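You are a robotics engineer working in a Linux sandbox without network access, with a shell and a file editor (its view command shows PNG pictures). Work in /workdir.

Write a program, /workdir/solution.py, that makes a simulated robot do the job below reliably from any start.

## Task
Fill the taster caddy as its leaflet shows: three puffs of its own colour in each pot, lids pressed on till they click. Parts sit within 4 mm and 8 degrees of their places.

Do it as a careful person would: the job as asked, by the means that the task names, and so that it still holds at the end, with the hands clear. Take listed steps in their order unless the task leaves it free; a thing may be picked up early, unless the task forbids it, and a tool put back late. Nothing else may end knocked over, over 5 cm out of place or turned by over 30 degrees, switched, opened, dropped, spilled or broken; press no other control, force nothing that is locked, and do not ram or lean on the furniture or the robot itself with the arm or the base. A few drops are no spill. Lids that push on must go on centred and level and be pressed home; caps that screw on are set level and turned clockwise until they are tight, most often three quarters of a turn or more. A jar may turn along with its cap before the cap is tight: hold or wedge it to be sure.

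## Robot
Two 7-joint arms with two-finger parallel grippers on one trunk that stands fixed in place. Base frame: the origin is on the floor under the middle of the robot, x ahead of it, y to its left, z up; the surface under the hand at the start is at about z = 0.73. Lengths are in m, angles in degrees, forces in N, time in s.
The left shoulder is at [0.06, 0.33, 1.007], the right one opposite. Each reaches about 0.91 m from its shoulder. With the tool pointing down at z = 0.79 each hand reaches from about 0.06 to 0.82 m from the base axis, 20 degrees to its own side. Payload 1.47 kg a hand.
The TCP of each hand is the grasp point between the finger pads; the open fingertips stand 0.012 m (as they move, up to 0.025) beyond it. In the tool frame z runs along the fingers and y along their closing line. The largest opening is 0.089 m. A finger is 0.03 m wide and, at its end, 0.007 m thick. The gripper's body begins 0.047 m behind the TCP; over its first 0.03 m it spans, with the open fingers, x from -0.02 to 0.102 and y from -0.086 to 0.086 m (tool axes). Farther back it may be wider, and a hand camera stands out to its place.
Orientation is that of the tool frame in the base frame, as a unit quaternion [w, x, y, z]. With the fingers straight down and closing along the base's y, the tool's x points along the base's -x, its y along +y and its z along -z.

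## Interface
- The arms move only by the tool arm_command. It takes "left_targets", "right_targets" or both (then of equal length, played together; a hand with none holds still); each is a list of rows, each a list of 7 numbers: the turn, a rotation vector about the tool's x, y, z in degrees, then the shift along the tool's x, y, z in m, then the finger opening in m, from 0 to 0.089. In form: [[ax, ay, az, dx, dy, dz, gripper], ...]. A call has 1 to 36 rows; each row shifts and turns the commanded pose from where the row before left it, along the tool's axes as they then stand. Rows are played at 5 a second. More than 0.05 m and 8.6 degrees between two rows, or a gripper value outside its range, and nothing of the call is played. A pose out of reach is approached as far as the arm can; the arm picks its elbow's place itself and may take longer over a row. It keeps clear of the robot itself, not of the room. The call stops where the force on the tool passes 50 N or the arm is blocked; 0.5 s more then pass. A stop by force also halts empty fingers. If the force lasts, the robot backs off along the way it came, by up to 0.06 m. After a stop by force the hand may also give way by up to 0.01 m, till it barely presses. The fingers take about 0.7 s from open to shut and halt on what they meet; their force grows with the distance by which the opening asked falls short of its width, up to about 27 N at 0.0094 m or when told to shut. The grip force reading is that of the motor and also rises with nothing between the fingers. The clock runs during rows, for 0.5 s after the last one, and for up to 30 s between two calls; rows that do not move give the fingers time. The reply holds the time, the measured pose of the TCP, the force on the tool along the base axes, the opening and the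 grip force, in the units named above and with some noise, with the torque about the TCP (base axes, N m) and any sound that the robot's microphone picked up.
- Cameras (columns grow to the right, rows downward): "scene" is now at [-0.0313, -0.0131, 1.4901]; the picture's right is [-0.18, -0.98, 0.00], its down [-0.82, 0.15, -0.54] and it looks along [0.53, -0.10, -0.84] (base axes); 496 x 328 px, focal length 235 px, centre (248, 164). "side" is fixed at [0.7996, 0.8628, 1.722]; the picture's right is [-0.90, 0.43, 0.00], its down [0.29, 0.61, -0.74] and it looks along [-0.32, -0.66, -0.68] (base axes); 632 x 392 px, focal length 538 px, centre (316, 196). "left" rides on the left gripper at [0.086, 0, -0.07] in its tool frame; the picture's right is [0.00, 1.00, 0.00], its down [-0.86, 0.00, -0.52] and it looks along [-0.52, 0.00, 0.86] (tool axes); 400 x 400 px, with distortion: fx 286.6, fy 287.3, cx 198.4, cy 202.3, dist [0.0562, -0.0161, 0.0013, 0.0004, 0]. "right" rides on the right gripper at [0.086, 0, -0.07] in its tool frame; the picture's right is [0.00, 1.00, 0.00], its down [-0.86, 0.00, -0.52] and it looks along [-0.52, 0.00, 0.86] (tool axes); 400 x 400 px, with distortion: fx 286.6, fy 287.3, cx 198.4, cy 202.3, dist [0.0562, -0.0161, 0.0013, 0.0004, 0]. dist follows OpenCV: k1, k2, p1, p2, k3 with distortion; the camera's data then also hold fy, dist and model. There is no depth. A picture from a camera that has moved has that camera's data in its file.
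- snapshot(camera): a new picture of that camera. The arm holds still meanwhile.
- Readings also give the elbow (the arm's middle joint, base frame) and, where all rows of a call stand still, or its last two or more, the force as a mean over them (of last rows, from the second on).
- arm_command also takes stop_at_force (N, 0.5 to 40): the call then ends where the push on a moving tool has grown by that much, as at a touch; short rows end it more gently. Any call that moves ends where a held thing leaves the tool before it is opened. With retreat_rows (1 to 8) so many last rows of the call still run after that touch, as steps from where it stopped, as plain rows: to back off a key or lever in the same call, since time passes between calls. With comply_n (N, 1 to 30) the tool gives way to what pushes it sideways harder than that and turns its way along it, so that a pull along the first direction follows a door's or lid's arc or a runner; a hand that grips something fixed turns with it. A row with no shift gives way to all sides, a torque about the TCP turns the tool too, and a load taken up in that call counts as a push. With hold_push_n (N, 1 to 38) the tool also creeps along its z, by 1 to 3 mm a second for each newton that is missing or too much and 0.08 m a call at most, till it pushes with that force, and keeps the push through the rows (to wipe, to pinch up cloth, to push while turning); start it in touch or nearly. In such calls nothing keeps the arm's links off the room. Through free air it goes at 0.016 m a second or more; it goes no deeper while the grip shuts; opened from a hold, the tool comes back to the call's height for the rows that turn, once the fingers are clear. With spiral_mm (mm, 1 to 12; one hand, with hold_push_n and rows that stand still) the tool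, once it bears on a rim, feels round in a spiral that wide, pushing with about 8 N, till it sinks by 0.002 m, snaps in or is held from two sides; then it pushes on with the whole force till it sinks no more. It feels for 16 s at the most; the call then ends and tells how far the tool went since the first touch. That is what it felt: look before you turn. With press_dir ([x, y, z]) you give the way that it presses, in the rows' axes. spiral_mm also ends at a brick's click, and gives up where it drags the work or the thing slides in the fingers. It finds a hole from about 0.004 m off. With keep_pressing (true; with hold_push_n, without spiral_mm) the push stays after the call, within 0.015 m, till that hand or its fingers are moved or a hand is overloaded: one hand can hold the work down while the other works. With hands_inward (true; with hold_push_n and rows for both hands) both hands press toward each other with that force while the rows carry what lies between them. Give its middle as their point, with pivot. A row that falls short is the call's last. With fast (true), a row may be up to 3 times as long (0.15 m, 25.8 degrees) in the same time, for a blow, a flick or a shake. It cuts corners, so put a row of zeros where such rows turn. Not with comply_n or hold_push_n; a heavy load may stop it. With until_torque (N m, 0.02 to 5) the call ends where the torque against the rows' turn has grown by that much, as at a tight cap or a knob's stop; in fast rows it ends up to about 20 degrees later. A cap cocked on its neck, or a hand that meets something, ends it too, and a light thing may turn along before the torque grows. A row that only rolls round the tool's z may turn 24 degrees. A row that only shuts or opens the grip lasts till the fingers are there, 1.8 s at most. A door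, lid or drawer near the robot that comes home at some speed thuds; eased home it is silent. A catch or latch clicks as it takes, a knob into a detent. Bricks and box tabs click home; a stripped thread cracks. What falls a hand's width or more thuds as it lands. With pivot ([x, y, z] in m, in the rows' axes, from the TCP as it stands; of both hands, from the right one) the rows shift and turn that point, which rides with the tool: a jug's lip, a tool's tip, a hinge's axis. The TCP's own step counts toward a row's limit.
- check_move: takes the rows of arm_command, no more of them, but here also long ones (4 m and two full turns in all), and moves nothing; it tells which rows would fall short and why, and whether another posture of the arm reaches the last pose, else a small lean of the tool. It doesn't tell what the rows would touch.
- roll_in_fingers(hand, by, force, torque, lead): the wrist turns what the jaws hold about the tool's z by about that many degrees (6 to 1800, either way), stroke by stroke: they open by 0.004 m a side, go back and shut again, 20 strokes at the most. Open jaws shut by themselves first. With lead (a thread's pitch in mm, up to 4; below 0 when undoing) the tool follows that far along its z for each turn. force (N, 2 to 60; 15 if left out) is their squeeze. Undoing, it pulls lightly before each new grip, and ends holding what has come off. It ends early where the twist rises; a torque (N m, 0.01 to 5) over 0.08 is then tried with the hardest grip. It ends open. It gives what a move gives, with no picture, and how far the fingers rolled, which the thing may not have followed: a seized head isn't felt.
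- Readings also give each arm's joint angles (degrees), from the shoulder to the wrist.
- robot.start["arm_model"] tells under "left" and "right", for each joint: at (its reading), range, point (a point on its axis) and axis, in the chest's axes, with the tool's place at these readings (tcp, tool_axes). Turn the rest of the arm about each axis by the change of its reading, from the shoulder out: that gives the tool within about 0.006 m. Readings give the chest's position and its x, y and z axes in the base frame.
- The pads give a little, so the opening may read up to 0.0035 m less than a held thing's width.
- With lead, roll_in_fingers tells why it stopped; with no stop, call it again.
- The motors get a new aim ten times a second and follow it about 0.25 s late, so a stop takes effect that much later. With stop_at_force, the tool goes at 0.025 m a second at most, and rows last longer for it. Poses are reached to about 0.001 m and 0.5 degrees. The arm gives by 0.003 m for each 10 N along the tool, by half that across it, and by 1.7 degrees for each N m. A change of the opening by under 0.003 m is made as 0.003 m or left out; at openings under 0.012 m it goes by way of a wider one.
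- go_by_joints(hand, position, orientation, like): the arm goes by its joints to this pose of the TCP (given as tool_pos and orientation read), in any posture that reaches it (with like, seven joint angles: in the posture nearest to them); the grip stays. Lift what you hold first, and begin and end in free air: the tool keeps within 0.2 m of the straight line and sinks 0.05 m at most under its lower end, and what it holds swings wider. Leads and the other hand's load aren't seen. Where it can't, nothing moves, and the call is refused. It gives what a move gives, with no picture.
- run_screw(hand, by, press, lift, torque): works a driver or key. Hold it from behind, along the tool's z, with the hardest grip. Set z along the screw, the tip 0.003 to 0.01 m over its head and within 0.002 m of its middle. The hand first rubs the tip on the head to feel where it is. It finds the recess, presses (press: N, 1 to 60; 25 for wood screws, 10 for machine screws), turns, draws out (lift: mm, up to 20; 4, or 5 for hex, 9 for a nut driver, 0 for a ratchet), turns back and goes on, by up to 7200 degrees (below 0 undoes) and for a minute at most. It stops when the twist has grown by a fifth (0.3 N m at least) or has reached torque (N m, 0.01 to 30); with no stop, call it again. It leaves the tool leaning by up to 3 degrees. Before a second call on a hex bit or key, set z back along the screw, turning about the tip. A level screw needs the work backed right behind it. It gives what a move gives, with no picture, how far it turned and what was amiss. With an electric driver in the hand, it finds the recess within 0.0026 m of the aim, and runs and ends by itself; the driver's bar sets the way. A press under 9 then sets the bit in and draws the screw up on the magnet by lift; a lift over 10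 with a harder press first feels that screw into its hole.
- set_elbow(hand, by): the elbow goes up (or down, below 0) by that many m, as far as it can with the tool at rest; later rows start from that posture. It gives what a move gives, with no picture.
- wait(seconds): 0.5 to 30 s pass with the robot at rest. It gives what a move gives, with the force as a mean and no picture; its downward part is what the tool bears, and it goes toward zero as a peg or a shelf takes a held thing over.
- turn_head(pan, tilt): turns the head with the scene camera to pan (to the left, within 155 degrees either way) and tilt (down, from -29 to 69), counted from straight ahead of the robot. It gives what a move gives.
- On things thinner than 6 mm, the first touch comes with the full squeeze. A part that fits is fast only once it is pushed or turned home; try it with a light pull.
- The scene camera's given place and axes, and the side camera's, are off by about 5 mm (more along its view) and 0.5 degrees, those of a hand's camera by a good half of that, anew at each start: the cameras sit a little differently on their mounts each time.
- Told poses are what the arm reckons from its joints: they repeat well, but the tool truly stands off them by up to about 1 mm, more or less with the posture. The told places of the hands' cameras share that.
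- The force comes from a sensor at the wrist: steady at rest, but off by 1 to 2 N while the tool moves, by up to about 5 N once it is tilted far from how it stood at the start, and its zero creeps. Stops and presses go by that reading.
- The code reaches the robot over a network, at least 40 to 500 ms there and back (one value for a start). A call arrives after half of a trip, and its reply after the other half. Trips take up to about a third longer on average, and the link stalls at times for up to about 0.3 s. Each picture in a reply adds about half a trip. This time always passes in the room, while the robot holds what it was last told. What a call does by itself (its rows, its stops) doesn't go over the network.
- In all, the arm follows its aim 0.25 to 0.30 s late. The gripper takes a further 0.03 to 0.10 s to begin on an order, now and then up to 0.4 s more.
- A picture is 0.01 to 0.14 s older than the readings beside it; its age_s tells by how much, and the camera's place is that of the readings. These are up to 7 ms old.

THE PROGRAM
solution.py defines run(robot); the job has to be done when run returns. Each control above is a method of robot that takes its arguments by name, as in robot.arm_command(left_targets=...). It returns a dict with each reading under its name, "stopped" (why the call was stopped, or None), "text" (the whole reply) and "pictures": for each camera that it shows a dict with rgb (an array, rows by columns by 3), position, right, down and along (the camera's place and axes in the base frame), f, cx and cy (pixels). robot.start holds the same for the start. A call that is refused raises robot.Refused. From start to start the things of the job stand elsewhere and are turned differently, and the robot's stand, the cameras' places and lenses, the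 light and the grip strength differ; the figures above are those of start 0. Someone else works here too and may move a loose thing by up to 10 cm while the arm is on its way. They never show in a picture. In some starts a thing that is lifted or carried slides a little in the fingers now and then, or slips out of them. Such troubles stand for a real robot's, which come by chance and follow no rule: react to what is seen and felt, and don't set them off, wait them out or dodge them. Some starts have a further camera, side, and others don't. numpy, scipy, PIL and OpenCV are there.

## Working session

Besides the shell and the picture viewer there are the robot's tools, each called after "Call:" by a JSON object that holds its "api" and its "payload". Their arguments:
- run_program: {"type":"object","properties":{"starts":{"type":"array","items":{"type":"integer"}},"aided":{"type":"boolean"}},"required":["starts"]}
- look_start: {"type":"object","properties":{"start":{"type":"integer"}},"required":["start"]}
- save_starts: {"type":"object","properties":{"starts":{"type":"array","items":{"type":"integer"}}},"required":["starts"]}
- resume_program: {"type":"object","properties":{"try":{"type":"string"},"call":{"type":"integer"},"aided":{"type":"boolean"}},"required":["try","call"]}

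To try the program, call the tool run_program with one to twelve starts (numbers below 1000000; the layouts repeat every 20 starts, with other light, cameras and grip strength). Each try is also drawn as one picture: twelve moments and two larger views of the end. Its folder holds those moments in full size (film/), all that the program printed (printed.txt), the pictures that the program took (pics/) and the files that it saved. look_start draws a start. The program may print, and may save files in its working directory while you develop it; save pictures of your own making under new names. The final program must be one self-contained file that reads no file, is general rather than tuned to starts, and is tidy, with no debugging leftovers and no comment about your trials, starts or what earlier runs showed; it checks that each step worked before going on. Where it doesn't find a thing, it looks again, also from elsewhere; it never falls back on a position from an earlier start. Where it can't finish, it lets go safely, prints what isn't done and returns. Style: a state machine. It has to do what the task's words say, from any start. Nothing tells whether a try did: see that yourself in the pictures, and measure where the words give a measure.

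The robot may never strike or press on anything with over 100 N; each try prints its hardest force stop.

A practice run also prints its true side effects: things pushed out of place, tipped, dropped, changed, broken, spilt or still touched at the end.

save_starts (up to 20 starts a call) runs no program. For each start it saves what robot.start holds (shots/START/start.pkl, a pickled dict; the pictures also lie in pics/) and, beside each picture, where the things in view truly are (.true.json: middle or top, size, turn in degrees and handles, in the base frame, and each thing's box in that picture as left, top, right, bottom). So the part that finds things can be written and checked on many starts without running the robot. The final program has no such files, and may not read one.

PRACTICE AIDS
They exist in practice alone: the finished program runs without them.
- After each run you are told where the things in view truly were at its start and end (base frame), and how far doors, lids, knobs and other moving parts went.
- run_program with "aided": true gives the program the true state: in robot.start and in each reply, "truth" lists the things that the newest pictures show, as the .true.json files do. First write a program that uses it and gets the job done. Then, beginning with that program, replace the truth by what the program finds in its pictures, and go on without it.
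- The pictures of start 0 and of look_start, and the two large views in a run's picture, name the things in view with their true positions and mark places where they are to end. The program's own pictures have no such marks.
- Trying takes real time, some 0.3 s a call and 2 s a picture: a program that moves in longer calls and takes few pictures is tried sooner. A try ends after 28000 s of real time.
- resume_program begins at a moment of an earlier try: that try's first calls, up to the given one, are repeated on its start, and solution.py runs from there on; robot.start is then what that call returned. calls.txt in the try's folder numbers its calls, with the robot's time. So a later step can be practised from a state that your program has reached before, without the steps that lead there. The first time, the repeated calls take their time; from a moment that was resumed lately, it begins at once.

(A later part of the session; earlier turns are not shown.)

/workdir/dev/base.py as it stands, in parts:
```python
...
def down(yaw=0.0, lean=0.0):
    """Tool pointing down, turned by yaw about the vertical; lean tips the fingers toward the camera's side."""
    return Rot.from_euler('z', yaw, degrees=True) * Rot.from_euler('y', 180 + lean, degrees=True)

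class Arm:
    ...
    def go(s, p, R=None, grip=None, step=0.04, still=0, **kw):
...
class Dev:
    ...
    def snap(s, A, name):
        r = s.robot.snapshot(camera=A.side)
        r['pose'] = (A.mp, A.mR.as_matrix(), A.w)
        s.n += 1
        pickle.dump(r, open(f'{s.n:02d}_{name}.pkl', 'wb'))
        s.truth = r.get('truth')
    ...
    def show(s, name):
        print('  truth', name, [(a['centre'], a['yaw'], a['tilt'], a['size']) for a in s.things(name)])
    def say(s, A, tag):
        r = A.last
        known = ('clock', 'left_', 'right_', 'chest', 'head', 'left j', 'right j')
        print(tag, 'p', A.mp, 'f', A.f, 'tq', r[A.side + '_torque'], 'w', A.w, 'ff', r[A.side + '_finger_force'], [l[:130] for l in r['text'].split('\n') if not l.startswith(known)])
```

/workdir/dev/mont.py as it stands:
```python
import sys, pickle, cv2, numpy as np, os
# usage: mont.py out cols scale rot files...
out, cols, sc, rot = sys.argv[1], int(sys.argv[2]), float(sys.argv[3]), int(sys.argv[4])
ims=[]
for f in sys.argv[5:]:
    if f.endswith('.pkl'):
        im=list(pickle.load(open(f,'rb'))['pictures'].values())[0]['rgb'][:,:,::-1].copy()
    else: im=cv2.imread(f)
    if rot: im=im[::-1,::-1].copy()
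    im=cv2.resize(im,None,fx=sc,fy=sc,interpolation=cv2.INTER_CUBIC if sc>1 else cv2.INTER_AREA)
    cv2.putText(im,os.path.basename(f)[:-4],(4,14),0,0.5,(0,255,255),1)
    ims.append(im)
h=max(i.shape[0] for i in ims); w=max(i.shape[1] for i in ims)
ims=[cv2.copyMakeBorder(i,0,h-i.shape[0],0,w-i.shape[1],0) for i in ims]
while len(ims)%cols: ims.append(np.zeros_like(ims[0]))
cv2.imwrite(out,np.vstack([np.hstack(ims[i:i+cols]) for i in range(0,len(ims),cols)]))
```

```bash
cd /workdir/runs/006_start0; sed 's/stopped in row \([0-9]*\).*/STOP \1/; s/, \[0.0[0-9]*, 0.0[0-9]*, 0.0[0-9]*\])/)/g' printed.txt | cut -c1-230 | head -120; ls *.pkl | tr '\n' ' '
```

```text
seaweed ask 0.056 p [ 0.3829 -0.3448  0.7826] f [-0.1 -0.1  0. ] tq [0.02, -0.02, 0.01] w 0.0561 ff 0.0 []
seaweed ask 0.053 p [ 0.3829 -0.3448  0.7826] f [-0.2 -0.2  0. ] tq [0.02, -0.03, 0.01] w 0.0527 ff 0.0 []
seaweed ask 0.05 p [ 0.383  -0.3448  0.7826] f [0. 0. 0.] tq [0.01, -0.02, 0.01] w 0.0505 ff 1.3 []
lifted p [ 0.3825 -0.345   0.8598] f [ 0.1 -0.2 -0.7] tq [0.03, 0.01, 0.01] w 0.0505 ff 0.9 []
  truth seaweed pot [([0.383, -0.345, 0.833], -90.0, 0)]
  truth seaweed pot [([0.476, -0.057, 0.783], -90.0, 0)]
set p [ 0.4761 -0.0568  0.784 ] f [-0.3 -0.1 -0.1] tq [0.02, -0.04, 0.0] w 0.0505 ff 0.9 ["STOP 16
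  truth seaweed pot [([0.476, -0.057, 0.76], -90.0, 0)]
chilli ask 0.054 p [ 0.5915 -0.351   0.7823] f [-0.1 -0.4  0. ] tq [0.06, -0.03, 0.0] w 0.0542 ff 0.0 []
chilli ask 0.051 p [ 0.5915 -0.351   0.7823] f [ 0.  -0.4  0. ] tq [0.07, -0.01, 0.01] w 0.0512 ff 0.0 []
chilli ask 0.048 p [ 0.5915 -0.351   0.7824] f [-0.1 -0.3  0.3] tq [0.05, 0.0, 0.0] w 0.0496 ff 2.6 []
chilli ask 0.045 p [ 0.5916 -0.351   0.7826] f [-0.1 -0.4  0.7] tq [0.06, 0.0, 0.0] w 0.0487 ff 7.6 []
chilli ask 0.042 p [ 0.5915 -0.3509  0.7828] f [-0.1 -0.3  0.5] tq [0.06, -0.02, 0.0] w 0.048 ff 12.8 []
chilli ask 0.0 p [ 0.5917 -0.3509  0.7829] f [-0.5 -0.2  2.7] tq [0.05, 0.04, 0.01] w 0.0468 ff 22.9 []
lifted p [ 0.5912 -0.3514  0.8593] f [ 0.  -0.6 -0.1] tq [0.09, 0.0, 0.0] w 0.0468 ff 22.8 []
  truth chilli pot [([0.591, -0.353, 0.833], 142.0, 0)]
  truth chilli pot [([0.475, 0.02, 0.783], 142.0, 0)]
set p [0.4759 0.0207 0.7872] f [ 0.  -0.3  0.2] tq [0.04, -0.01, 0.01] w 0.0468 ff 23.1 ["STOP 15
  truth chilli pot [([0.476, 0.02, 0.76], 142.0, 0)]
cheese ask 0.054 p [ 0.3768 -0.4248  0.7786] f [ 0.2 -0.2  0.2] tq [0.04, 0.03, 0.02] w 0.0536 ff 0.1 []
cheese ask 0.049 p [ 0.3768 -0.4248  0.7786] f [ 0.1 -0.3  0. ] tq [0.04, 0.03, 0.02] w 0.0496 ff 1.0 []
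lifted p [ 0.3767 -0.4245  0.8587] f [ 0.  -0.2 -0.5] tq [0.04, 0.0, 0.01] w 0.0496 ff 0.5 []
  truth cheese pot [([0.376, -0.423, 0.833], 148.0, 15)]
  truth cheese pot [([0.476, 0.096, 0.784], 148.0, 15)]
set p [0.4751 0.0948 0.7859] f [-0.3 -0.3 -0.5] tq [0.03, -0.05, 0.01] w 0.0496 ff 0.7 ["STOP 14
  truth cheese pot [([0.476, 0.097, 0.76], 147.0, 0)]
cheese ask 0.022 p [0.4393 0.3563 0.7729] f [-0.1  0.1 -0.1] tq [-0.01, -0.02, 0.02] w 0.0223 ff 0.1 []
cheese ask 0.019 p [0.4393 0.3563 0.7729] f [0.  0.2 0. ] tq [-0.02, -0.01, 0.02] w 0.0192 ff 0.0 []
cheese ask 0.016 p [0.4393 0.3563 0.7729] f [-0.1  0.1  0. ] tq [-0.02, -0.02, 0.02] w 0.0164 ff 0.1 []
cheese ask 0.013 p [0.4393 0.3563 0.7729] f [-0.2  0.2  0. ] tq [-0.03, -0.03, 0.02] w 0.0152 ff 4.0 []
lifted p [0.4396 0.357  0.85  ] f [ 0.4  0.1 -0.4] tq [0.0, 0.05, 0.02] w 0.0152 ff 4.1 []
  truth cheese puff [([0.481, 0.095, 0.754], 50.0, 0), ([0.399, 0.305, 0.75], -173.0, 0), ([0.467, 0.319, 0.75], 59.0, 0)]
cheese ask 0.021 p [0.3986 0.3039 0.7739] f [ 0.1 -0.1 -0.2] tq [0.02, 0.01, 0.0] w 0.0208 ff 0.1 []
cheese ask 0.018 p [0.3986 0.3039 0.7739] f [ 0.1 -0.1 -0.2] tq [0.02, 0.02, 0.0] w 0.0177 ff 0.1 []
cheese ask 0.015 p [0.3986 0.3039 0.7739] f [ 0.1 -0.1 -0.1] tq [0.01, 0.02, 0.01] w 0.0155 ff 1.1 []
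lifted p [0.3987 0.3041 0.8503] f [ 0.  -0.1 -0.4] tq [0.01, 0.0, -0.01] w 0.0155 ff 0.4 []
  truth cheese puff [([0.486, 0.093, 0.754], 48.0, 0), ([0.468, 0.103, 0.753], -93.0, 90), ([0.467, 0.319, 0.75], 59.0, 0)]
cheese ask 0.02 p [0.4666 0.3176 0.7736] f [ 0.2 -0.1 -0.3] tq [0.01, 0.05, 0.0] w 0.0205 ff 0.0 []
cheese ask 0.014 p [0.4666 0.3176 0.7736] f [ 0.3 -0.3 -0.2] tq [0.05, 0.05, -0.01] w 0.0139 ff 1.0 ['STOP 3
lifted p [0.4665 0.3199 0.8499] f [ 0.   0.4 -0.3] tq [-0.04, 0.0, 0.01] w 0.0139 ff 1.3 []
  truth cheese puff [([0.487, 0.093, 0.754], 48.0, 0), ([0.471, 0.107, 0.753], -90.0, 90), ([0.472, 0.086, 0.754], -161.0, 180)]
chilli ask 0.022 p [0.4311 0.2918 0.7745] f [0.1 0.3 0.1] tq [-0.04, 0.02, 0.01] w 0.022 ff 0.1 []
chilli ask 0.012 p [0.431  0.2918 0.7745] f [0.2 0.4 0.1] tq [-0.06, 0.03, 0.01] w 0.0143 ff 5.0 []
lifted p [0.4308 0.2924 0.8514] f [ 0.2  0.2 -0.4] tq [-0.04, 0.04, 0.0] w 0.0143 ff 5.2 []
  truth chilli puff [([0.48, 0.021, 0.754], 169.0, 0), ([0.414, 0.247, 0.75], 119.0, 0), ([0.472, 0.275, 0.75], -62.0, 0)]
chilli ask 0.01 p [0.4135 0.2468 0.7741] f [-0.2 -0.1 -0.1] tq [0.02, -0.03, 0.02] w 0.0143 ff 9.7 []
lifted p [0.4138 0.247  0.8508] f [ 0.   0.  -0.4] tq [0.0, 0.0, 0.01] w 0.0143 ff 9.5 []
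  truth chilli puff [([0.485, 0.019, 0.754], 176.0, 0), ([0.471, 0.016, 0.753], 21.0, 90), ([0.472, 0.275, 0.75], -62.0, 0)]
chilli ask 0.0 p [0.4714 0.2743 0.7743] f [ 0.1  0.1 -0.2] tq [-0.01, 0.02, 0.02] w 0.0099 ff 27.3 []
lifted p [0.4714 0.2741 0.8503] f [ 0.2  0.  -0.5] tq [0.0, 0.04, 0.01] w 0.0096 ff 26.9 []
  truth chilli puff [([0.485, 0.019, 0.754], 176.0, 0), ([0.471, 0.016, 0.753], 21.0, 90), ([0.473, 0.014, 0.768], -79.0, 0)]
green ask 0.062 p [ 0.4651 -0.3541  0.7605] f [-0.3 -0.3 -0.2] tq [0.04, -0.05, 0.01] w 0.0617 ff 0.1 []
green ask 0.059 p [ 0.4651 -0.3541  0.7605] f [-0.5 -0.3 -0.1] tq [0.04, -0.08, 0.01] w 0.0589 ff 0.0 []
green ask 0.056 p [ 0.4651 -0.3541  0.7605] f [-0.4 -0.4 -0.2] tq [0.04, -0.07, 0.01] w 0.0567 ff 3.1 []
lifted p [ 0.4651 -0.3543  0.8686] f [ 0.1 -0.2 -0.5] tq [0.02, 0.01, 0.01] w 0.0567 ff 2.8 []
  truth green pot lid [([0.465, -0.355, 0.852], -45.0, 0)]
touch p [ 0.477  -0.0568  0.7932] f [-0.2 -0.4  0.4] tq [0.06, -0.03, 0.01] w 0.0567 ff 2.7 ["STOP 9
press p [ 0.477  -0.0573  0.793 ] f [-0.1  0.7  2.1] tq [0.09, -0.04, 0.02] w 0.0567 ff 3.4 []
press p [ 0.4771 -0.0575  0.792 ] f [-0.4 -0.2  3.1] tq [0.09, 0.0, 0.01] w 0.0567 ff 26.3 []
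press p [ 0.4772 -0.0575  0.792 ] f [-0.4 -0.1  3.1] tq [0.09, -0.01, 0.01] w 0.0567 ff 26.1 []
press p [ 0.4774 -0.0573  0.7919] f [-0.9 -0.3  4.7] tq [0.06, 0.02, 0.01] w 0.0567 ff 26.5 []
press p [ 0.4776 -0.057   0.7918] f [-1.7 -0.7  6.7] tq [0.06, 0.06, 0.0] w 0.0567 ff 26.3 []
press p [ 0.4776 -0.057   0.7917] f [-0.6 -0.1  7.8] tq [0.07, 0.02, 0.01] w 0.0567 ff 26.5 []
press p [ 0.4776 -0.0566  0.7919] f [-1.6 -0.6  9.8] tq [0.04, 0.04, 0.0] w 0.0567 ff 26.2 []
press p [ 0.4777 -0.0565  0.7918] f [-2.3 -1.  11.6] tq [0.05, 0.06, 0.0] w 0.0567 ff 26.3 []
press p [ 0.4778 -0.0563  0.7917] f [-3.2 -1.4 13.6] tq [0.03, 0.08, 0.0] w 0.0567 ff 26.2 []
press p [ 0.4779 -0.056   0.7913] f [-4.1 -1.9 15.6] tq [0.03, 0.09, 0.02] w 0.0567 ff 26.7 []
ease p [ 0.4778 -0.0563  0.7917] f [-0.8  0.5  8.1] tq [0.12, 0.02, 0.01] w 0.0567 ff 26.3 []
  truth green pot lid [([0.478, -0.057, 0.777], -45.0, 0)]
  truth seaweed pot [([0.478, -0.057, 0.76], -90.0, 0)]
red ask 0.06 p [ 0.4732 -0.1929  0.7613] f [-0.5 -0.5 -0.1] tq [0.07, -0.08, 0.0] w 0.0601 ff 0.0 []
red ask 0.054 p [ 0.4731 -0.1929  0.7613] f [-0.4 -0.5  0. ] tq [0.07, -0.07, 0.01] w 0.0567 ff 17.5 []
red ask 0.05 p [ 0.4731 -0.1929  0.7613] f [-0.3 -0.5  0. ] tq [0.07, -0.07, 0.01] w 0.0567 ff 18.3 []
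lifted p [ 0.473  -0.1927  0.8707] f [-0.1 -0.4 -0.3] tq [0.05, -0.01, 0.01] w 0.0567 ff 18.6 []
  truth red pot lid [([0.473, -0.192, 0.852], 165.0, 0)]
touch p [0.4769 0.0194 0.7945] f [-0.1 -0.6  0.4] tq [0.09, -0.06, 0.0] w 0.0567 ff 15.6 ["STOP 10
press p [0.4759 0.0195 0.7947] f [ 0.4 -0.5  1.9] tq [0.05, -0.07, 0.0] w 0.0567 ff 15.1 []
press p [0.4757 0.0193 0.7945] f [-0.3  0.   3.7] tq [0.08, -0.05, 0.01] w 0.0567 ff 15.1 []
press p [0.4761 0.0198 0.7945] f [-0.8 -1.   5.6] tq [0.03, -0.03, 0.0] w 0.0567 ff 15.3 []
press p [0.4766 0.0205 0.7944] f [-1.1 -0.8  7.3] tq [0.08, 0.01, 0.0] w 0.0567 ff 15.4 []
press p [0.4766 0.0205 0.7943] f [-0.8 -1.5  8.8] tq [0.06, 0.01, 0.01] w 0.0567 ff 15.9 []
press p [0.4767 0.0205 0.7943] f [-1.5 -2.2 10.6] tq [0.05, 0.02, 0.01] w 0.0567 ff 15.4 []
press p [0.4767 0.0204 0.7936] f [-1.6 -2.2 11.2] tq [0.03, 0.04, 0.01] w 0.0567 ff 15.4 []
press p [0.4769 0.0206 0.7924] f [-1.7 -2.3 11.3] tq [0.04, 0.05, 0.01] w 0.0567 ff 15.6 []
press p [0.477  0.0205 0.7919] f [-1.4 -1.2 11.4] tq [0.07, 0.02, 0.02] w 0.0567 ff 15.6 []
press p [0.477  0.0206 0.791 ] f [-1.2 -1.2 11.3] tq [0.07, 0.07, 0.02] w 0.0567 ff 16.0 []
ease p [0.4767 0.0202 0.7913] f [ 0.7 -0.4  5.1] tq [0.09, -0.01, 0.02] w 0.0567 ff 15.9 []
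  truth red pot lid [([0.477, 0.021, 0.777], 165.0, 0)]
  truth chilli pot [([0.477, 0.021, 0.76], 143.0, 0)]
yellow ask 0.055 p [ 0.3087 -0.0211  0.7614] f [-0.4 -0.4  0.2] tq [0.04, -0.03, 0.01] w 0.0567 ff 18.0 []
lifted p [ 0.309  -0.0206  0.87  ] f [-0.2 -0.3 -0.2] tq [0.04, -0.02, 0.01] w 0.0567 ff 17.8 []
  truth yellow pot lid [([0.309, -0.019, 0.852], -166.0, 0)]
touch p [0.4748 0.0976 0.8005] f [ 0.1 -0.7 -0.5] tq [0.1, 0.01, 0.01] w 0.0567 ff 17.7 ["STOP 6
press p [0.4751 0.0964 0.7998] f [ 0.1 -0.2 -0.3] tq [0.03, 0.03, 0.0] w 0.0567 ff 17.9 []
press p [0.4751 0.0963 0.7987] f [ 0.1 -0.2 -0.4] tq [0.03, 0.02, 0.01] w 0.0567 ff 17.8 []
press p [0.4751 0.0964 0.7977] f [ 0.  -0.4 -0.3] tq [0.03, -0.03, 0.01] w 0.0567 ff 17.8 []
press p [0.4751 0.0965 0.7967] f [-0.2 -0.3 -0.2] tq [0.04, -0.03, 0.0] w 0.0567 ff 17.6 []
press p [0.4752 0.0966 0.7964] f [-0.3 -0.3  1.5] tq [0.1, -0.04, 0.0] w 0.0567 ff 17.4 []
press p [0.4752 0.0965 0.796 ] f [-0.3 -0.4  2.2] tq [0.13, -0.03, 0.0] w 0.0567 ff 17.5 []
press p [0.4755 0.0967 0.7948] f [-0.1 -0.6  2.5] tq [0.1, -0.03, 0.0] w 0.0567 ff 17.7 []
press p [0.4752 0.0966 0.7944] f [ 0.5 -1.   3.4] tq [0.08, -0.03, 0.0] w 0.0567 ff 17.8 []
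press p [0.4755 0.0967 0.7943] f [-0.3 -0.9  3.8] tq [0.09, 0.0, 0.0] w 0.0567 ff 18.3 []
press p [0.4755 0.0969 0.7942] f [-0.1 -1.5  5.1] tq [0.08, -0.02, 0.01] w 0.0567 ff 17.8 []
ease p [0.4749 0.0965 0.7945] f [ 0.8 -0.6  1.3] tq [0.06, -0.04, -0.01] w 0.0567 ff 17.7 []
  truth yellow pot lid [([0.475, 0.097, 0.777], -165.0, 0)]
  truth cheese pot [([0.475, 0.097, 0.76], 146.0, 0)]
sign p [ 0.5741 -0.2309  0.8154] f [-1.  -0.4  0.2] tq [0.07, 0.05, 0.01] w 0.0028 ff 23.8 []
lifted p [ 0.5744 -0.2306  0.865 ] f [ 0.2 -0.7 -0.3] tq [0.09, 0.02, 0.01] w 0.0028 ff 23.5 []
  truth taster sign [([0.574, -0.23, 0.823], -90.0, 0)]
  truth taster sign [([0.531, 0.02, 0.794], -90.0, 0)]
in p [0.5324 0.0192 0.8226] f [0.  0.1 0.1] tq [0.08, -0.06, 0.01] w 0.0028 ff 23.3 ["STOP 22
  truth taster sign [([0.534, 0.02, 0.777], -90.0, 3)]
01_seaweed_pre.pkl 02_seaweed_held.pkl 03_seaweed_over.pkl 04_seaweed_in.pkl 05_chilli_pre.pkl 06_chilli_held.pkl 07_chilli_over.pkl 08_chilli_in.pkl 09_cheese_pre.pkl 10_cheese_held.pkl 11_cheese_over.pkl 12_cheese_in.pkl 13_puff_pre.pkl 14_puff_held.pkl 15_puff_in.pkl 16_puff_pre.pkl 17_puff_held.pkl 18_puff_in.pkl 19_puff_pre.pkl 20_puff_held.pkl 21_puff_in.pkl 22_puff_pre.pkl 23_puff_held.pkl 24_puff_in.pkl 25_puff_pre.pkl 26_puff_held.pkl 27_puff_in.pkl 28_puff_pre.pkl 29_puff_held.pkl 30_puff_in.pkl 31_green_pre.pkl 32_green_held.pkl 33_green_over.pkl 34_green_on.pkl 35_red_pre.pkl 36_red_held.pkl 37_red_over.pkl 38_red_on.pkl 39_yellow_pre.pkl 40_yellow_held.pkl 41_yellow_over.pkl 42_yellow_on.pkl 43_sign_pre.pkl 44_sign_held.pkl 45_sign_over.pkl 46_sign_in.pkl 
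```

```bash
cd /workdir/runs/006_start0; grep 'ask 0.014' printed.txt; python3 ../../dev/mont.py ../../pics/m.png 4 1 1 0*.pkl 1[0-2]*.pkl 3[1-4]*.pkl;  python3 ../../dev/mont.py ../../pics/m2.png 4 1 1 1[3-9]*.pkl 2[01]*.pkl 29*.pkl 30*.pkl 42*.pkl 4[3-6]*.pkl
```

```text
cheese ask 0.014 p [0.4666 0.3176 0.7736] f [ 0.3 -0.3 -0.2] tq [0.05, 0.05, -0.01] w 0.0139 ff 1.0 ['stopped in row 3 (left hand): the held thing left the tool; the commanded pose is now the measured one']
```

View /workdir/pics/m.png

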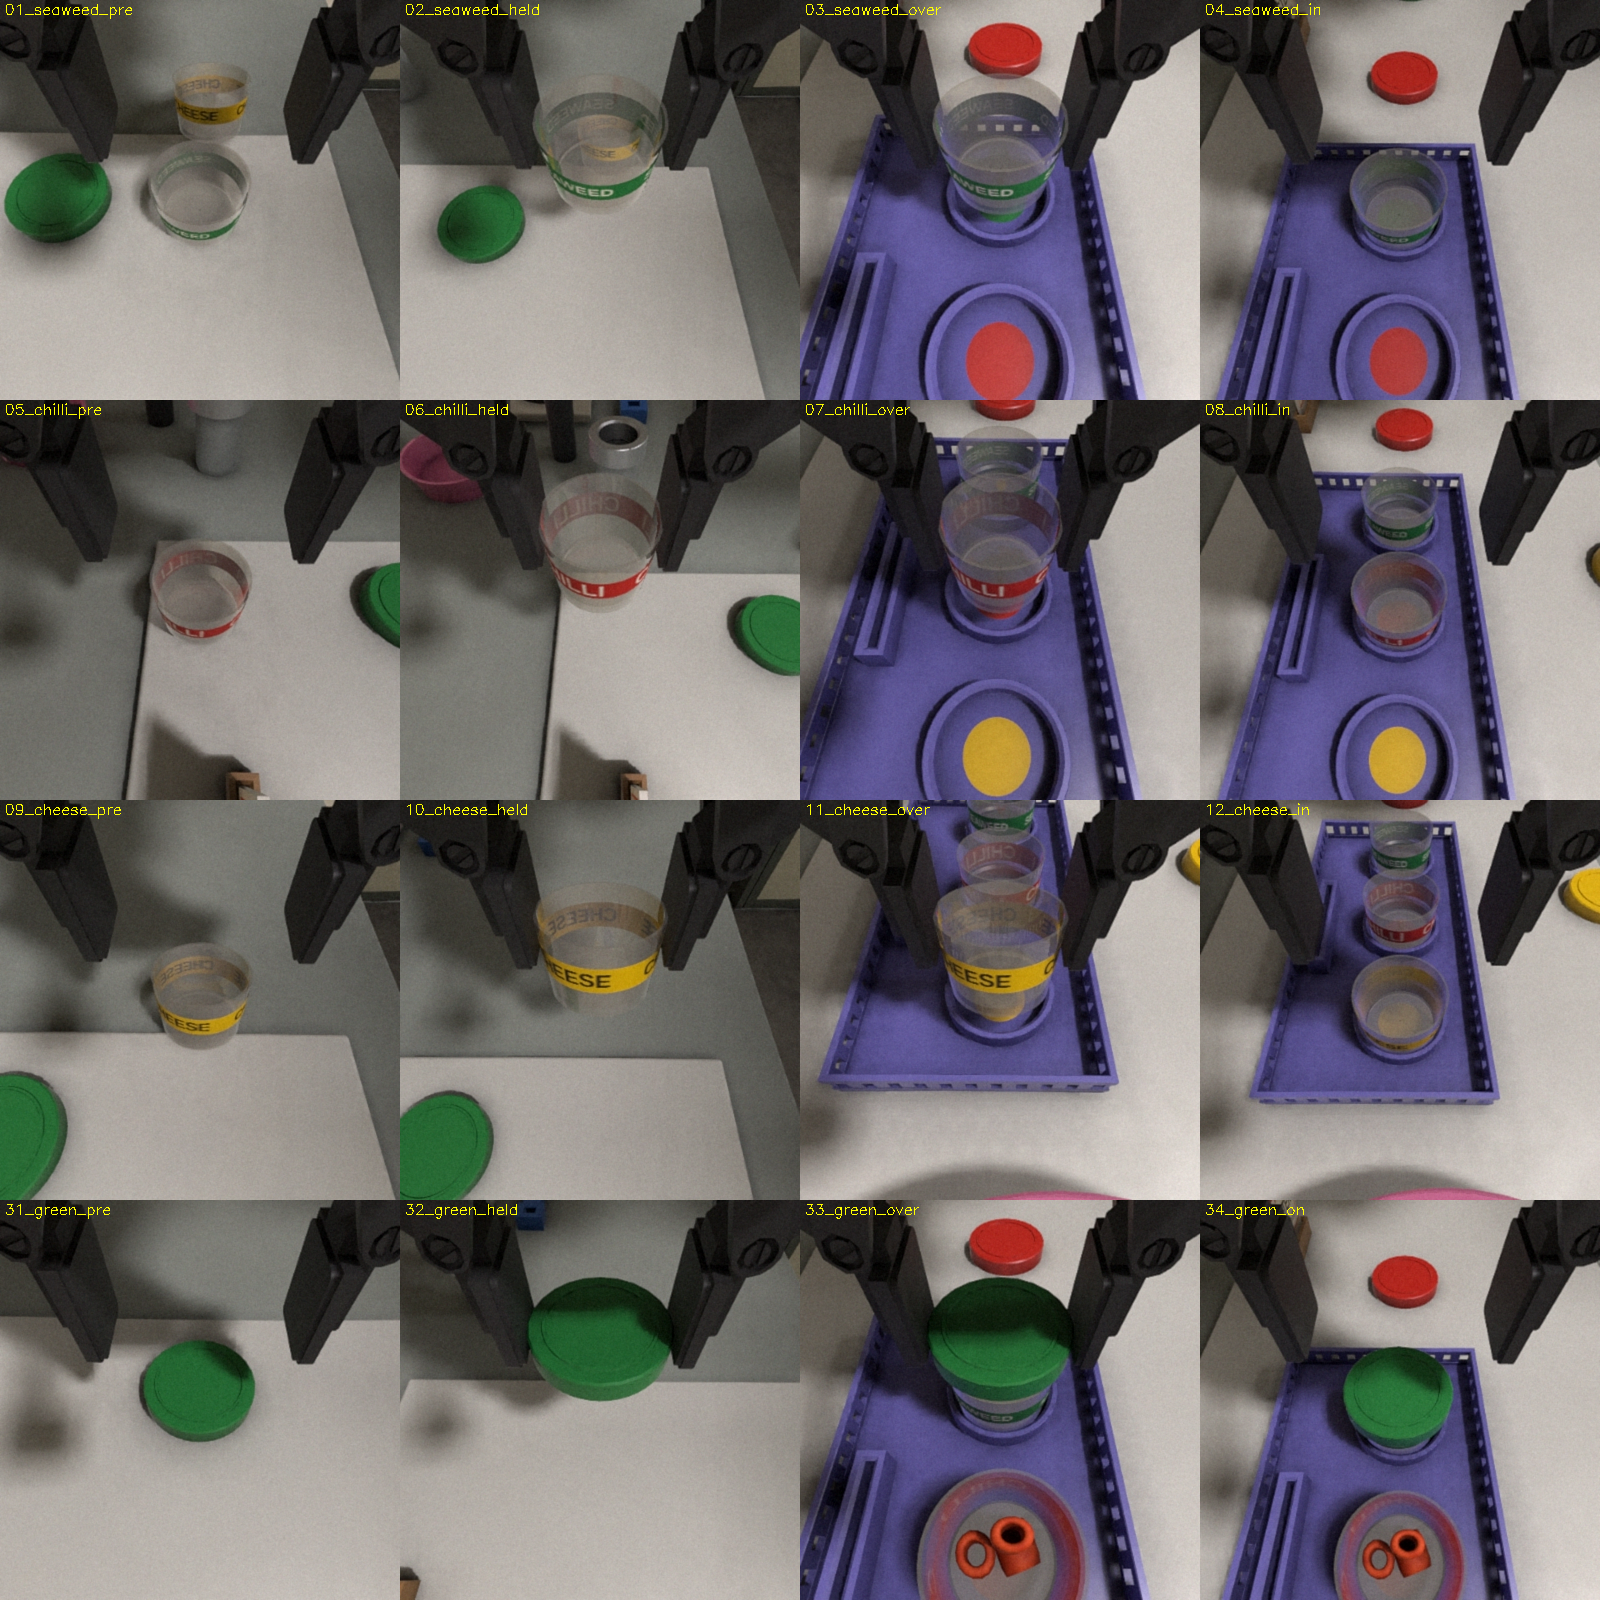

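View /workdir/pics/m2.png

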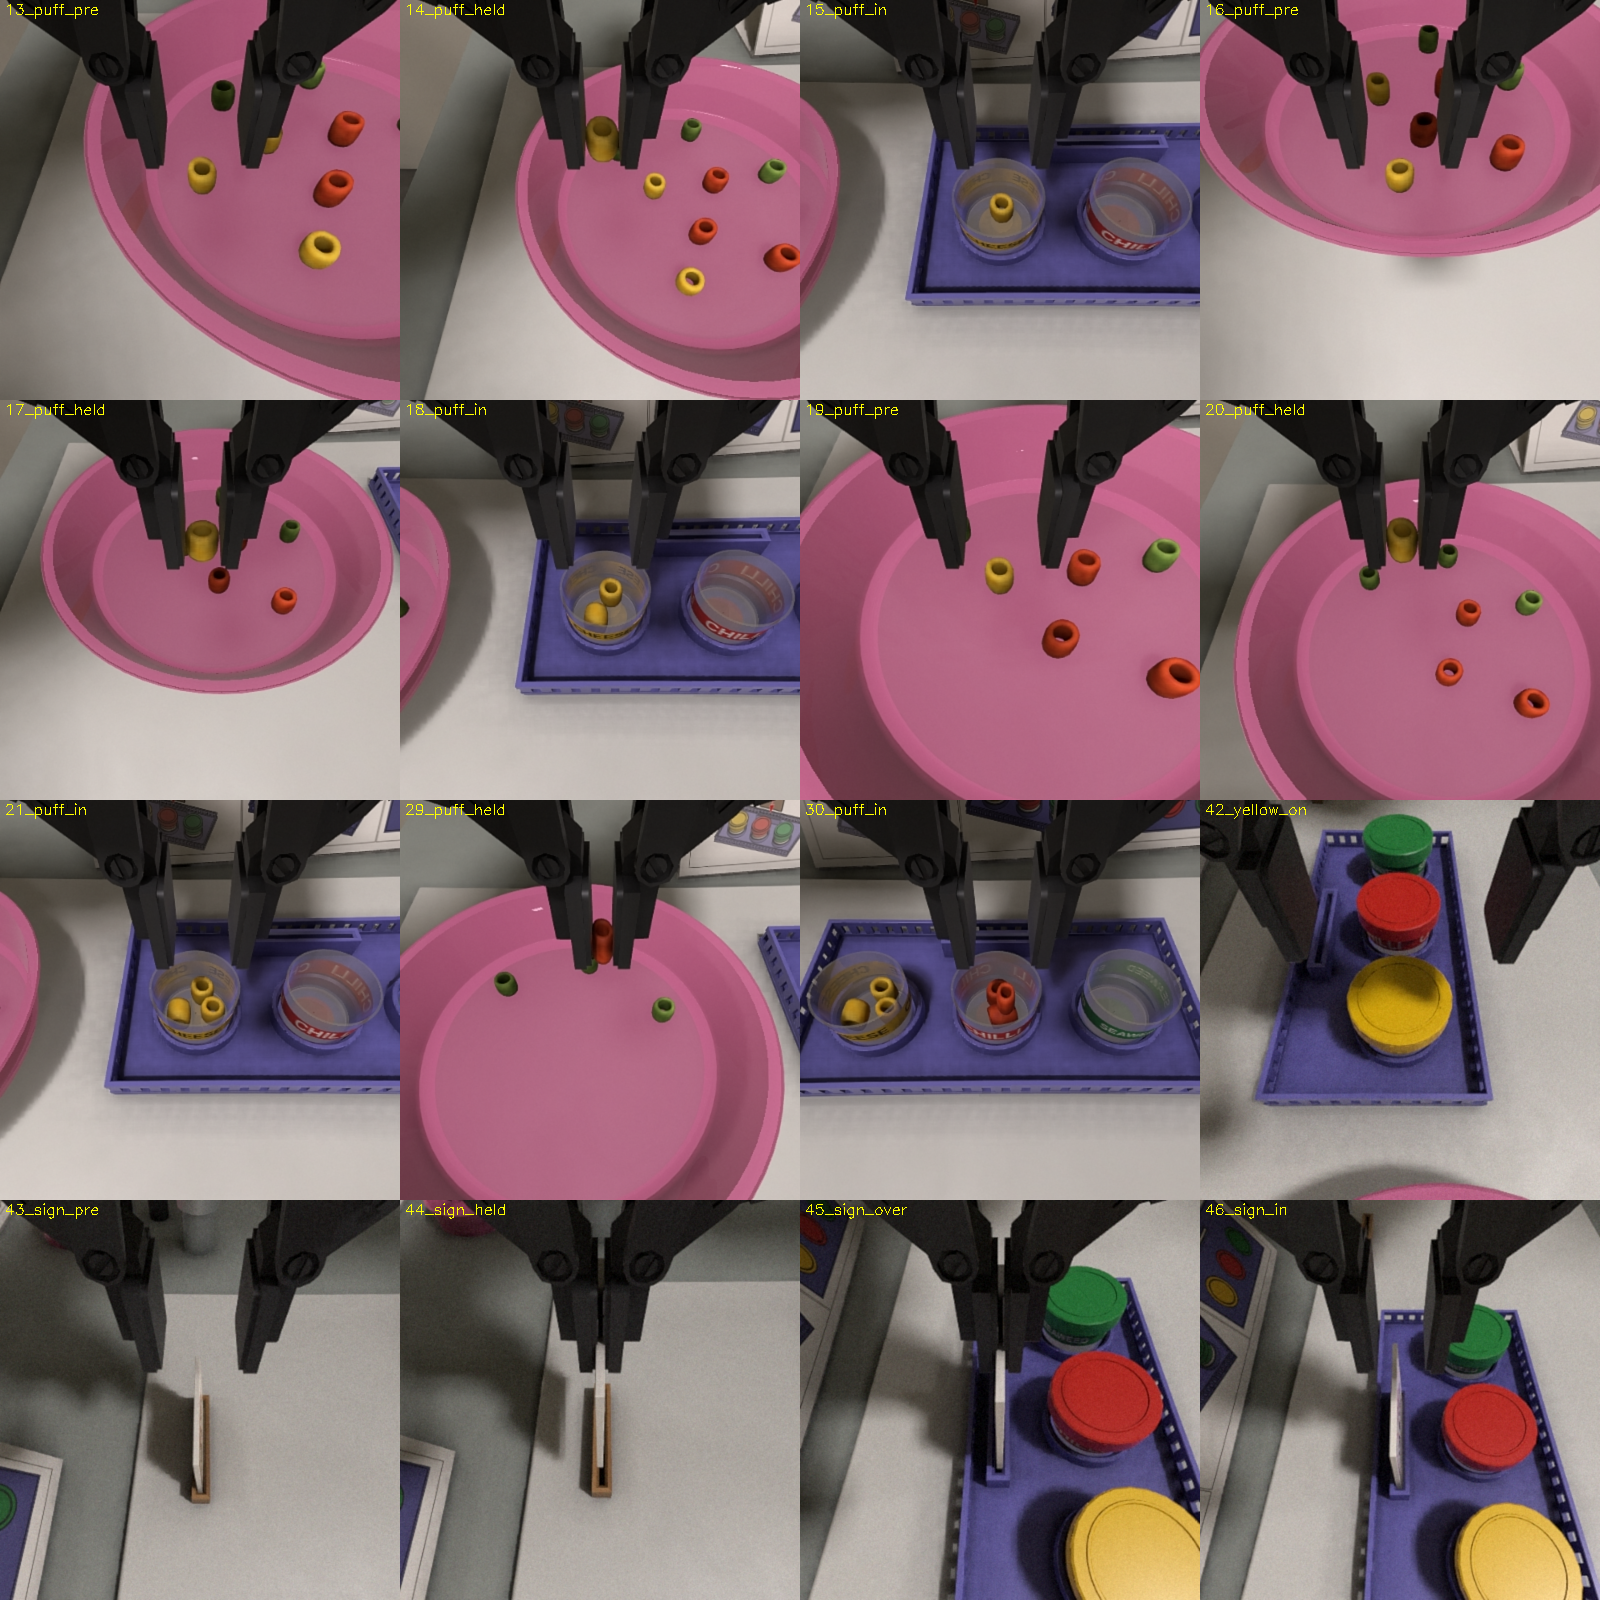

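```bash
cd /workdir; cat dev/base.py > solution.py; cat >> solution.py <<'EOF'

def run(robot):
    D = Dev(robot); L, R = D.L, D.R
    R.go(R.p, grip=0.02)
    for lid, t, mode in (('green', [0.478, -0.057], 0), ('red', [0.477, 0.021], 1), ('yellow', [0.475, 0.097], 2)):
        R.go([*R.p[:2], 0.88]); R.go([*t, 0.88], down(-90), 0.016); R.go([*t, 0.815], step=0.02)
        R.go([*t, 0.80], step=0.002, stop_at_force=3); D.say(R, 'touch')
        if mode == 0:
            for k in range(12):
                R.go(R.p - [0, 0, 0.0015], still=1); D.say(R, 'press')
                if R.f[2] > 36: break
        elif mode == 1:
            for f in (15, 22, 30, 38):
                R.go(R.p, still=15, hold_push_n=f); D.say(R, f'hold {f}')
        else:
            R.go(R.p - [0, 0, 0.02], step=0.001, stop_at_force=38); D.say(R, 'push')
        print({k: v for k, v in R.last.items() if k not in ('text', 'truth', 'pictures') and not k.startswith(('left', 'chest'))})
        R.go(R.p + [0, 0, 0.02], step=0.01); D.say(R, 'up'); R.p = R.mp.copy()
        R.go([*t, 0.80], step=0.002, stop_at_force=3); D.say(R, 'touch')
        R.go([*t, 0.86]); D.snap(R, lid); D.show(lid + ' pot lid')
    R.go([0.4, -0.2, 0.92], down(-90), 0.089)
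    R.go([0.40, 0.02, 0.92], down(0, -20)); R.go([0.40, 0.02, 0.82], down(0, -35)); D.snap(R, 'front')
    R.go([0.40, 0.02, 0.95], down(0, -10))
    for y in (0.13, 0.0, -0.13):
        R.go([0.70, y, 0.95], down(0, -20)); R.go([0.78, y, 0.93], down(0, -25)); D.snap(R, 'leaf'); R.go([0.735, y, 0.87], down(0, -20)); D.snap(R, 'leaf'); R.go([0.70, y, 0.95], down(0, -20))
EOF
```

```text
(no output)
```

Call:
{"api": "resume_program", "payload": {"try": "006_start0", "call": 236, "aided": true}}

```text
start 0: the program ran to its end; ended at 461 s after 65 calls; force stops 0; side effects: taster puff chilli2 broken; picture: runs/007_start0/film.png
truly, at the start (base frame, m): cheese pot middle [0.376, -0.424, 0.753], turned 148.0 degrees; cheese puff middle [0.44, 0.357, 0.75], turned 48.0 degrees; cheese puff middle [0.399, 0.305, 0.75], turned -173.0 degrees; cheese puff middle [0.467, 0.319, 0.75], turned 59.0 degrees; chilli pot middle [0.591, -0.352, 0.756], turned 142.0 degrees; chilli puff middle [0.431, 0.292, 0.75], turned 155.0 degrees; chilli puff middle [0.414, 0.247, 0.75], turned 119.0 degrees; chilli puff middle [0.472, 0.275, 0.75], turned -62.0 degrees; seaweed pot middle [0.383, -0.345, 0.756], turned -90.0 degrees; seaweed puff middle [0.501, 0.344, 0.75], turned 173.0 degrees; seaweed puff middle [0.521, 0.285, 0.75], turned 153.0 degrees; seaweed puff middle [0.48, 0.233, 0.75], turned -161.0 degrees; taster sign middle [0.574, -0.23, 0.773], turned -90.0 degrees; yellow pot lid middle [0.31, -0.02, 0.743], turned -166.0 degrees; red pot lid middle [0.473, -0.192, 0.743], turned 165.0 degrees; green pot lid middle [0.466, -0.354, 0.743], turned -45.0 degrees
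truly, at the end (base frame, m): cheese pot middle [0.48, 0.099, 0.76], turned 147.0 degrees; cheese puff middle [0.492, 0.095, 0.754], turned 47.0 degrees; cheese puff middle [0.476, 0.109, 0.753], turned -90.0 degrees; cheese puff middle [0.478, 0.089, 0.754], turned -160.0 degrees; chilli pot middle [0.478, 0.023, 0.76], turned 143.0 degrees; chilli puff middle [0.488, 0.022, 0.754], turned 177.0 degrees; chilli puff middle [0.474, 0.019, 0.753], turned 22.0 degrees; chilli puff middle [0.476, 0.018, 0.768], turned -78.0 degrees; seaweed pot middle [0.48, -0.054, 0.76], turned -90.0 degrees; seaweed puff middle [0.502, 0.344, 0.75], turned 173.0 degrees; seaweed puff middle [0.522, 0.285, 0.75], turned 153.0 degrees; seaweed puff middle [0.48, 0.233, 0.75], turned -161.0 degrees; taster sign middle [0.537, 0.023, 0.777], turned -90.0 degrees; yellow pot lid middle [0.48, 0.099, 0.775], turned -165.0 degrees; red pot lid middle [0.478, 0.023, 0.775], turned 166.0 degrees; green pot lid middle [0.48, -0.054, 0.777], turned -45.0 degrees
06 0.0227 0.8044] f [-3.3 -4.2 22. ] tq [-0.12, 0.17, 0.01] w 0.0133 ff 0.4 ['heard: snap']
hold 30 p [0.4814 0.0231 0.8044] f [-5.6 -6.3 30.7] tq [-0.22, 0.31, 0.01] w 0.0139 ff 2.0 []
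hold 38 p [0.482  0.0238 0.8043] f [-6.8 -8.6 37.4] tq [-0.3, 0.44, 0.0] w 0.0139 ff 3.0 []
{'stopped': None, 'clock': 402.5, 'right_tool_pos': [0.482, 0.0238, 0.8043], 'right_orientation': [-0.001, 0.709, 0.705, 0.001], 'right_wrist_force': [-6.8, -8.6, 37.4], 'right_mean force': [-7.3, -8.54, 37.43], 'right_torque': [-0.3, 0.44, 0.0], 'right_gripper_width': 0.0139, 'right_finger_force': 3.0, 'right_joint angles': [60.0, 29.3, -22.1, 108.4, 15.3, 45.1, -60.1], 'right_elbow': [0.1699, -0.1793, 1.239], "right joints allow a turn about the tool's z of": [260.0, -160.0], 'head pan, tilt': [-10.5, 57.0]}
up p [0.4786 0.0227 0.8052] f [ 1.3 -0.1  6. ] tq [0.08, -0.09, 0.02] w 0.0127 ff 0.1 []
touch p [0.4789 0.0227 0.8056] f [ 0.6 -0.3  1.6] tq [0.01, -0.01, 0.02] w 0.0127 ff 0.0 ["stopped in row 3 (right hand): the force on the tool changed by as much as was asked; the commanded pose now lies on the row's lin"]
  truth red pot lid [([0.478, 0.022, 0.775], 166.0, 0, [0.057, 0.057, 0.01])]
touch p [0.4747 0.0978 0.8071] f [-0.4 -0.6  0.6] tq [0.08, -0.07, 0.0] w 0.0161 ff 0.1 ["stopped in row 6 (right hand): the force on the tool changed by as much as was asked; the commanded pose now lies on the row's lin"]
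push p [0.4789 0.0986 0.8045] f [-5.5 -8.2 28. ] tq [-0.22, 0.08, 0.03] w 0.0077 ff 2.4 ['heard: snap']
{'stopped': None, 'clock': 419.8, 'right_tool_pos': [0.4789, 0.0986, 0.8045], 'right_orientation': [-0.001, 0.71, 0.704, 0.002], 'right_wrist_force': [-5.5, -8.2, 28.0], 'right_torque': [-0.22, 0.08, 0.03], 'right_gripper_width': 0.0077, 'right_finger_force': 2.4, 'right_joint angles': [60.4, 36.9, -17.8, 94.9, 13.9, 50.2, -52.5], 'right_elbow': [0.181, -0.15, 1.2112], "right joints allow a turn about the tool's z of": [250.0, -160.0], 'head pan, tilt': [-10.5, 57.0], 'heard': 'snap'}
up p [0.4736 0.097  0.8059] f [-0.2 -0.4  0. ] tq [0.05, -0.05, 0.01] w 0.0155 ff 0.1 ['stopped in row 3 (right hand): the held thing left the tool; the commanded pose is now the measured one']
touch p [0.474  0.0974 0.8058] f [-0.4 -0.4  0.7] tq [0.05, -0.04, 0.0] w 0.0155 ff 0.0 ["stopped in row 3 (right hand): the force on the tool changed by as much as was asked; the commanded pose now lies on the row's lin"]
  truth yellow pot lid [([0.48, 0.099, 0.775], -165.0, 0, [0.057, 0.057, 0.01])]
```

View /workdir/runs/006_start0/film.png

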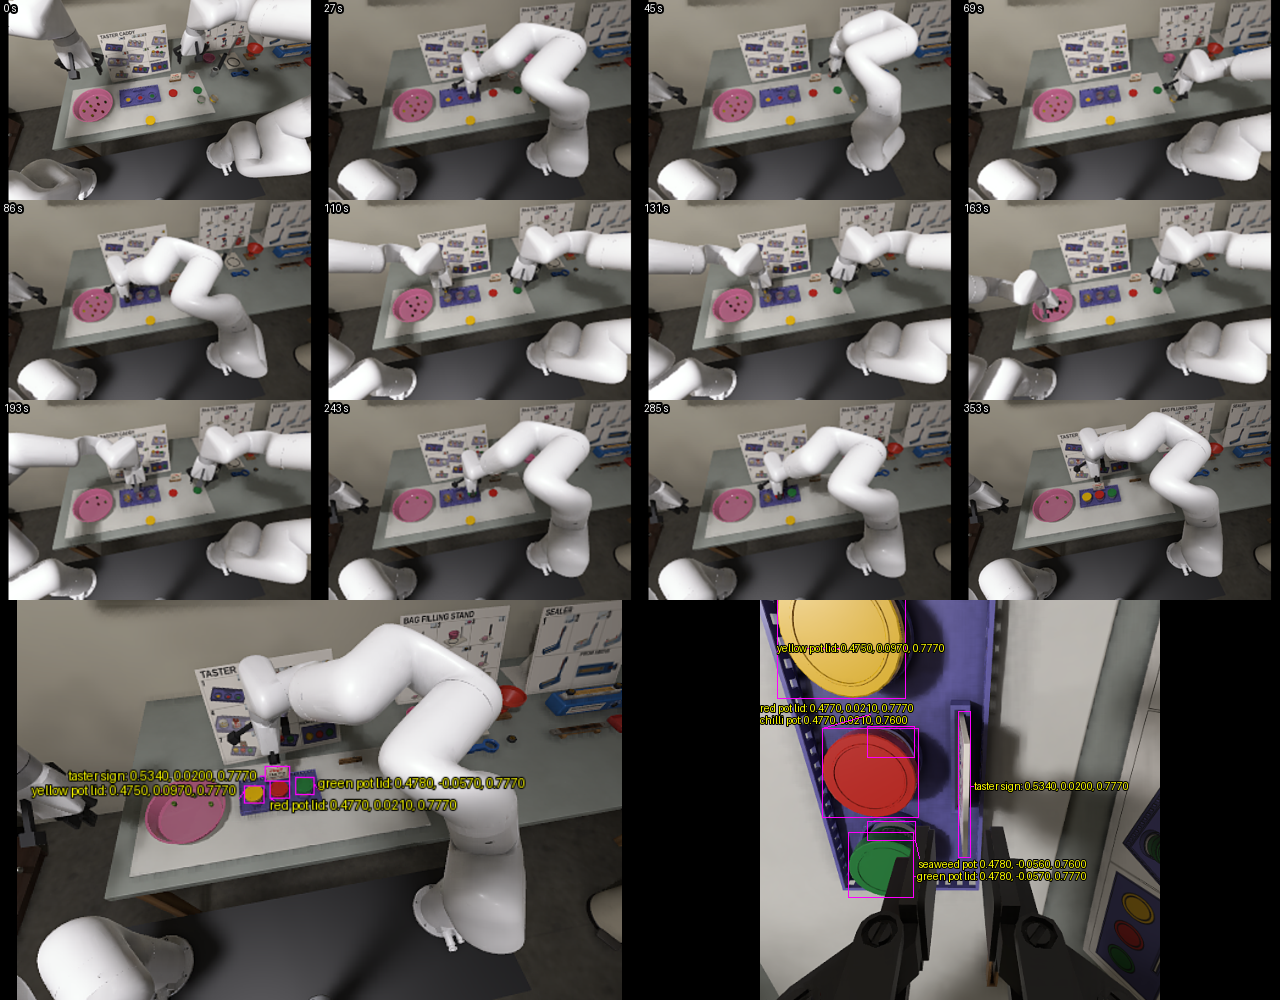

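```bash
cd /workdir/runs/007_start0; grep -v "^{" printed.txt | sed 's/stopped in row \([0-9]*\).*/STOP \1/' | cut -c1-150 | head -24; python3 ../../dev/mont.py ../../pics/m.png 3 1.4 1 0[4-9]*.pkl 10*.pkl 02*.pkl 03*.pkl
```

```text
touch p [ 0.4786 -0.0568  0.8071] f [-0.2 -0.6  0.7] tq [0.08, -0.02, 0.01] w 0.0161 ff 0.0 ["STOP 7
press p [ 0.4786 -0.057   0.8069] f [-0.7 -0.1  3.4] tq [0.09, 0.0, 0.01] w 0.0161 ff 0.0 []
press p [ 0.4788 -0.0567  0.8068] f [-1.9 -1.4  5.9] tq [0.03, 0.03, 0.0] w 0.0161 ff 0.1 []
press p [ 0.4787 -0.0565  0.8067] f [-1. -1.  7.] tq [0.06, 0.0, 0.0] w 0.0161 ff 0.0 []
press p [ 0.479  -0.0562  0.8064] f [-2.2 -1.7 10.7] tq [0.02, 0.05, 0.0] w 0.0161 ff 1.0 []
press p [ 0.4792 -0.056   0.8063] f [-3.  -2.1 12.9] tq [0.0, 0.08, 0.0] w 0.0164 ff 1.0 []
press p [ 0.4794 -0.0558  0.8062] f [-4.  -2.1 15.1] tq [0.01, 0.14, 0.0] w 0.0164 ff 1.2 []
press p [ 0.4795 -0.0555  0.806 ] f [-4.8 -2.4 18.2] tq [-0.01, 0.17, 0.01] w 0.0167 ff 2.1 []
press p [ 0.4798 -0.0554  0.8059] f [-5.7 -2.8 20.4] tq [-0.03, 0.21, 0.01] w 0.0167 ff 2.7 []
press p [ 0.4803 -0.0553  0.8058] f [-5.3 -2.8 22.4] tq [-0.12, 0.25, 0.01] w 0.0164 ff 1.6 []
press p [ 0.4808 -0.0552  0.8058] f [-6.  -3.5 25.4] tq [-0.13, 0.33, 0.01] w 0.0164 ff 1.3 []
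press p [ 0.4811 -0.0554  0.8058] f [-6.8 -2.7 27. ] tq [-0.14, 0.34, 0.02] w 0.0167 ff 2.2 []
press p [ 0.4812 -0.0553  0.8058] f [-7.  -3.5 30.3] tq [-0.17, 0.36, 0.02] w 0.0167 ff 2.1 []
up p [ 0.4783 -0.0578  0.8085] f [ 0.  -0.5 -0.4] tq [0.06, 0.0, 0.0] w 0.0161 ff 0.2 []
touch p [ 0.4782 -0.0574  0.8071] f [-0.5 -0.2 -0.1] tq [0.06, -0.08, 0.01] w 0.0161 ff 0.0 ["STOP 3
  truth green pot lid [([0.478, -0.057, 0.777], -45.0, 0, [0.057, 0.057, 0.01])]
touch p [0.477  0.0215 0.8073] f [ 0.3 -0.5  0.6] tq [0.09, 0.01, 0.01] w 0.0161 ff 0.1 ["STOP 6
hold 15 p [0.4779 0.0224 0.8059] f [-4.5 -3.6 15.8] tq [-0.08, 0.12, 0.0] w 0.0164 ff 1.7 []
hold 22 p [0.4806 0.0227 0.8044] f [-3.3 -4.2 22. ] tq [-0.12, 0.17, 0.01] w 0.0133 ff 0.4 ['heard: snap']
hold 30 p [0.4814 0.0231 0.8044] f [-5.6 -6.3 30.7] tq [-0.22, 0.31, 0.01] w 0.0139 ff 2.0 []
hold 38 p [0.482  0.0238 0.8043] f [-6.8 -8.6 37.4] tq [-0.3, 0.44, 0.0] w 0.0139 ff 3.0 []
up p [0.4786 0.0227 0.8052] f [ 1.3 -0.1  6. ] tq [0.08, -0.09, 0.02] w 0.0127 ff 0.1 []
touch p [0.4789 0.0227 0.8056] f [ 0.6 -0.3  1.6] tq [0.01, -0.01, 0.02] w 0.0127 ff 0.0 ["STOP 3
  truth red pot lid [([0.478, 0.022, 0.775], 166.0, 0, [0.057, 0.057, 0.01])]
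```

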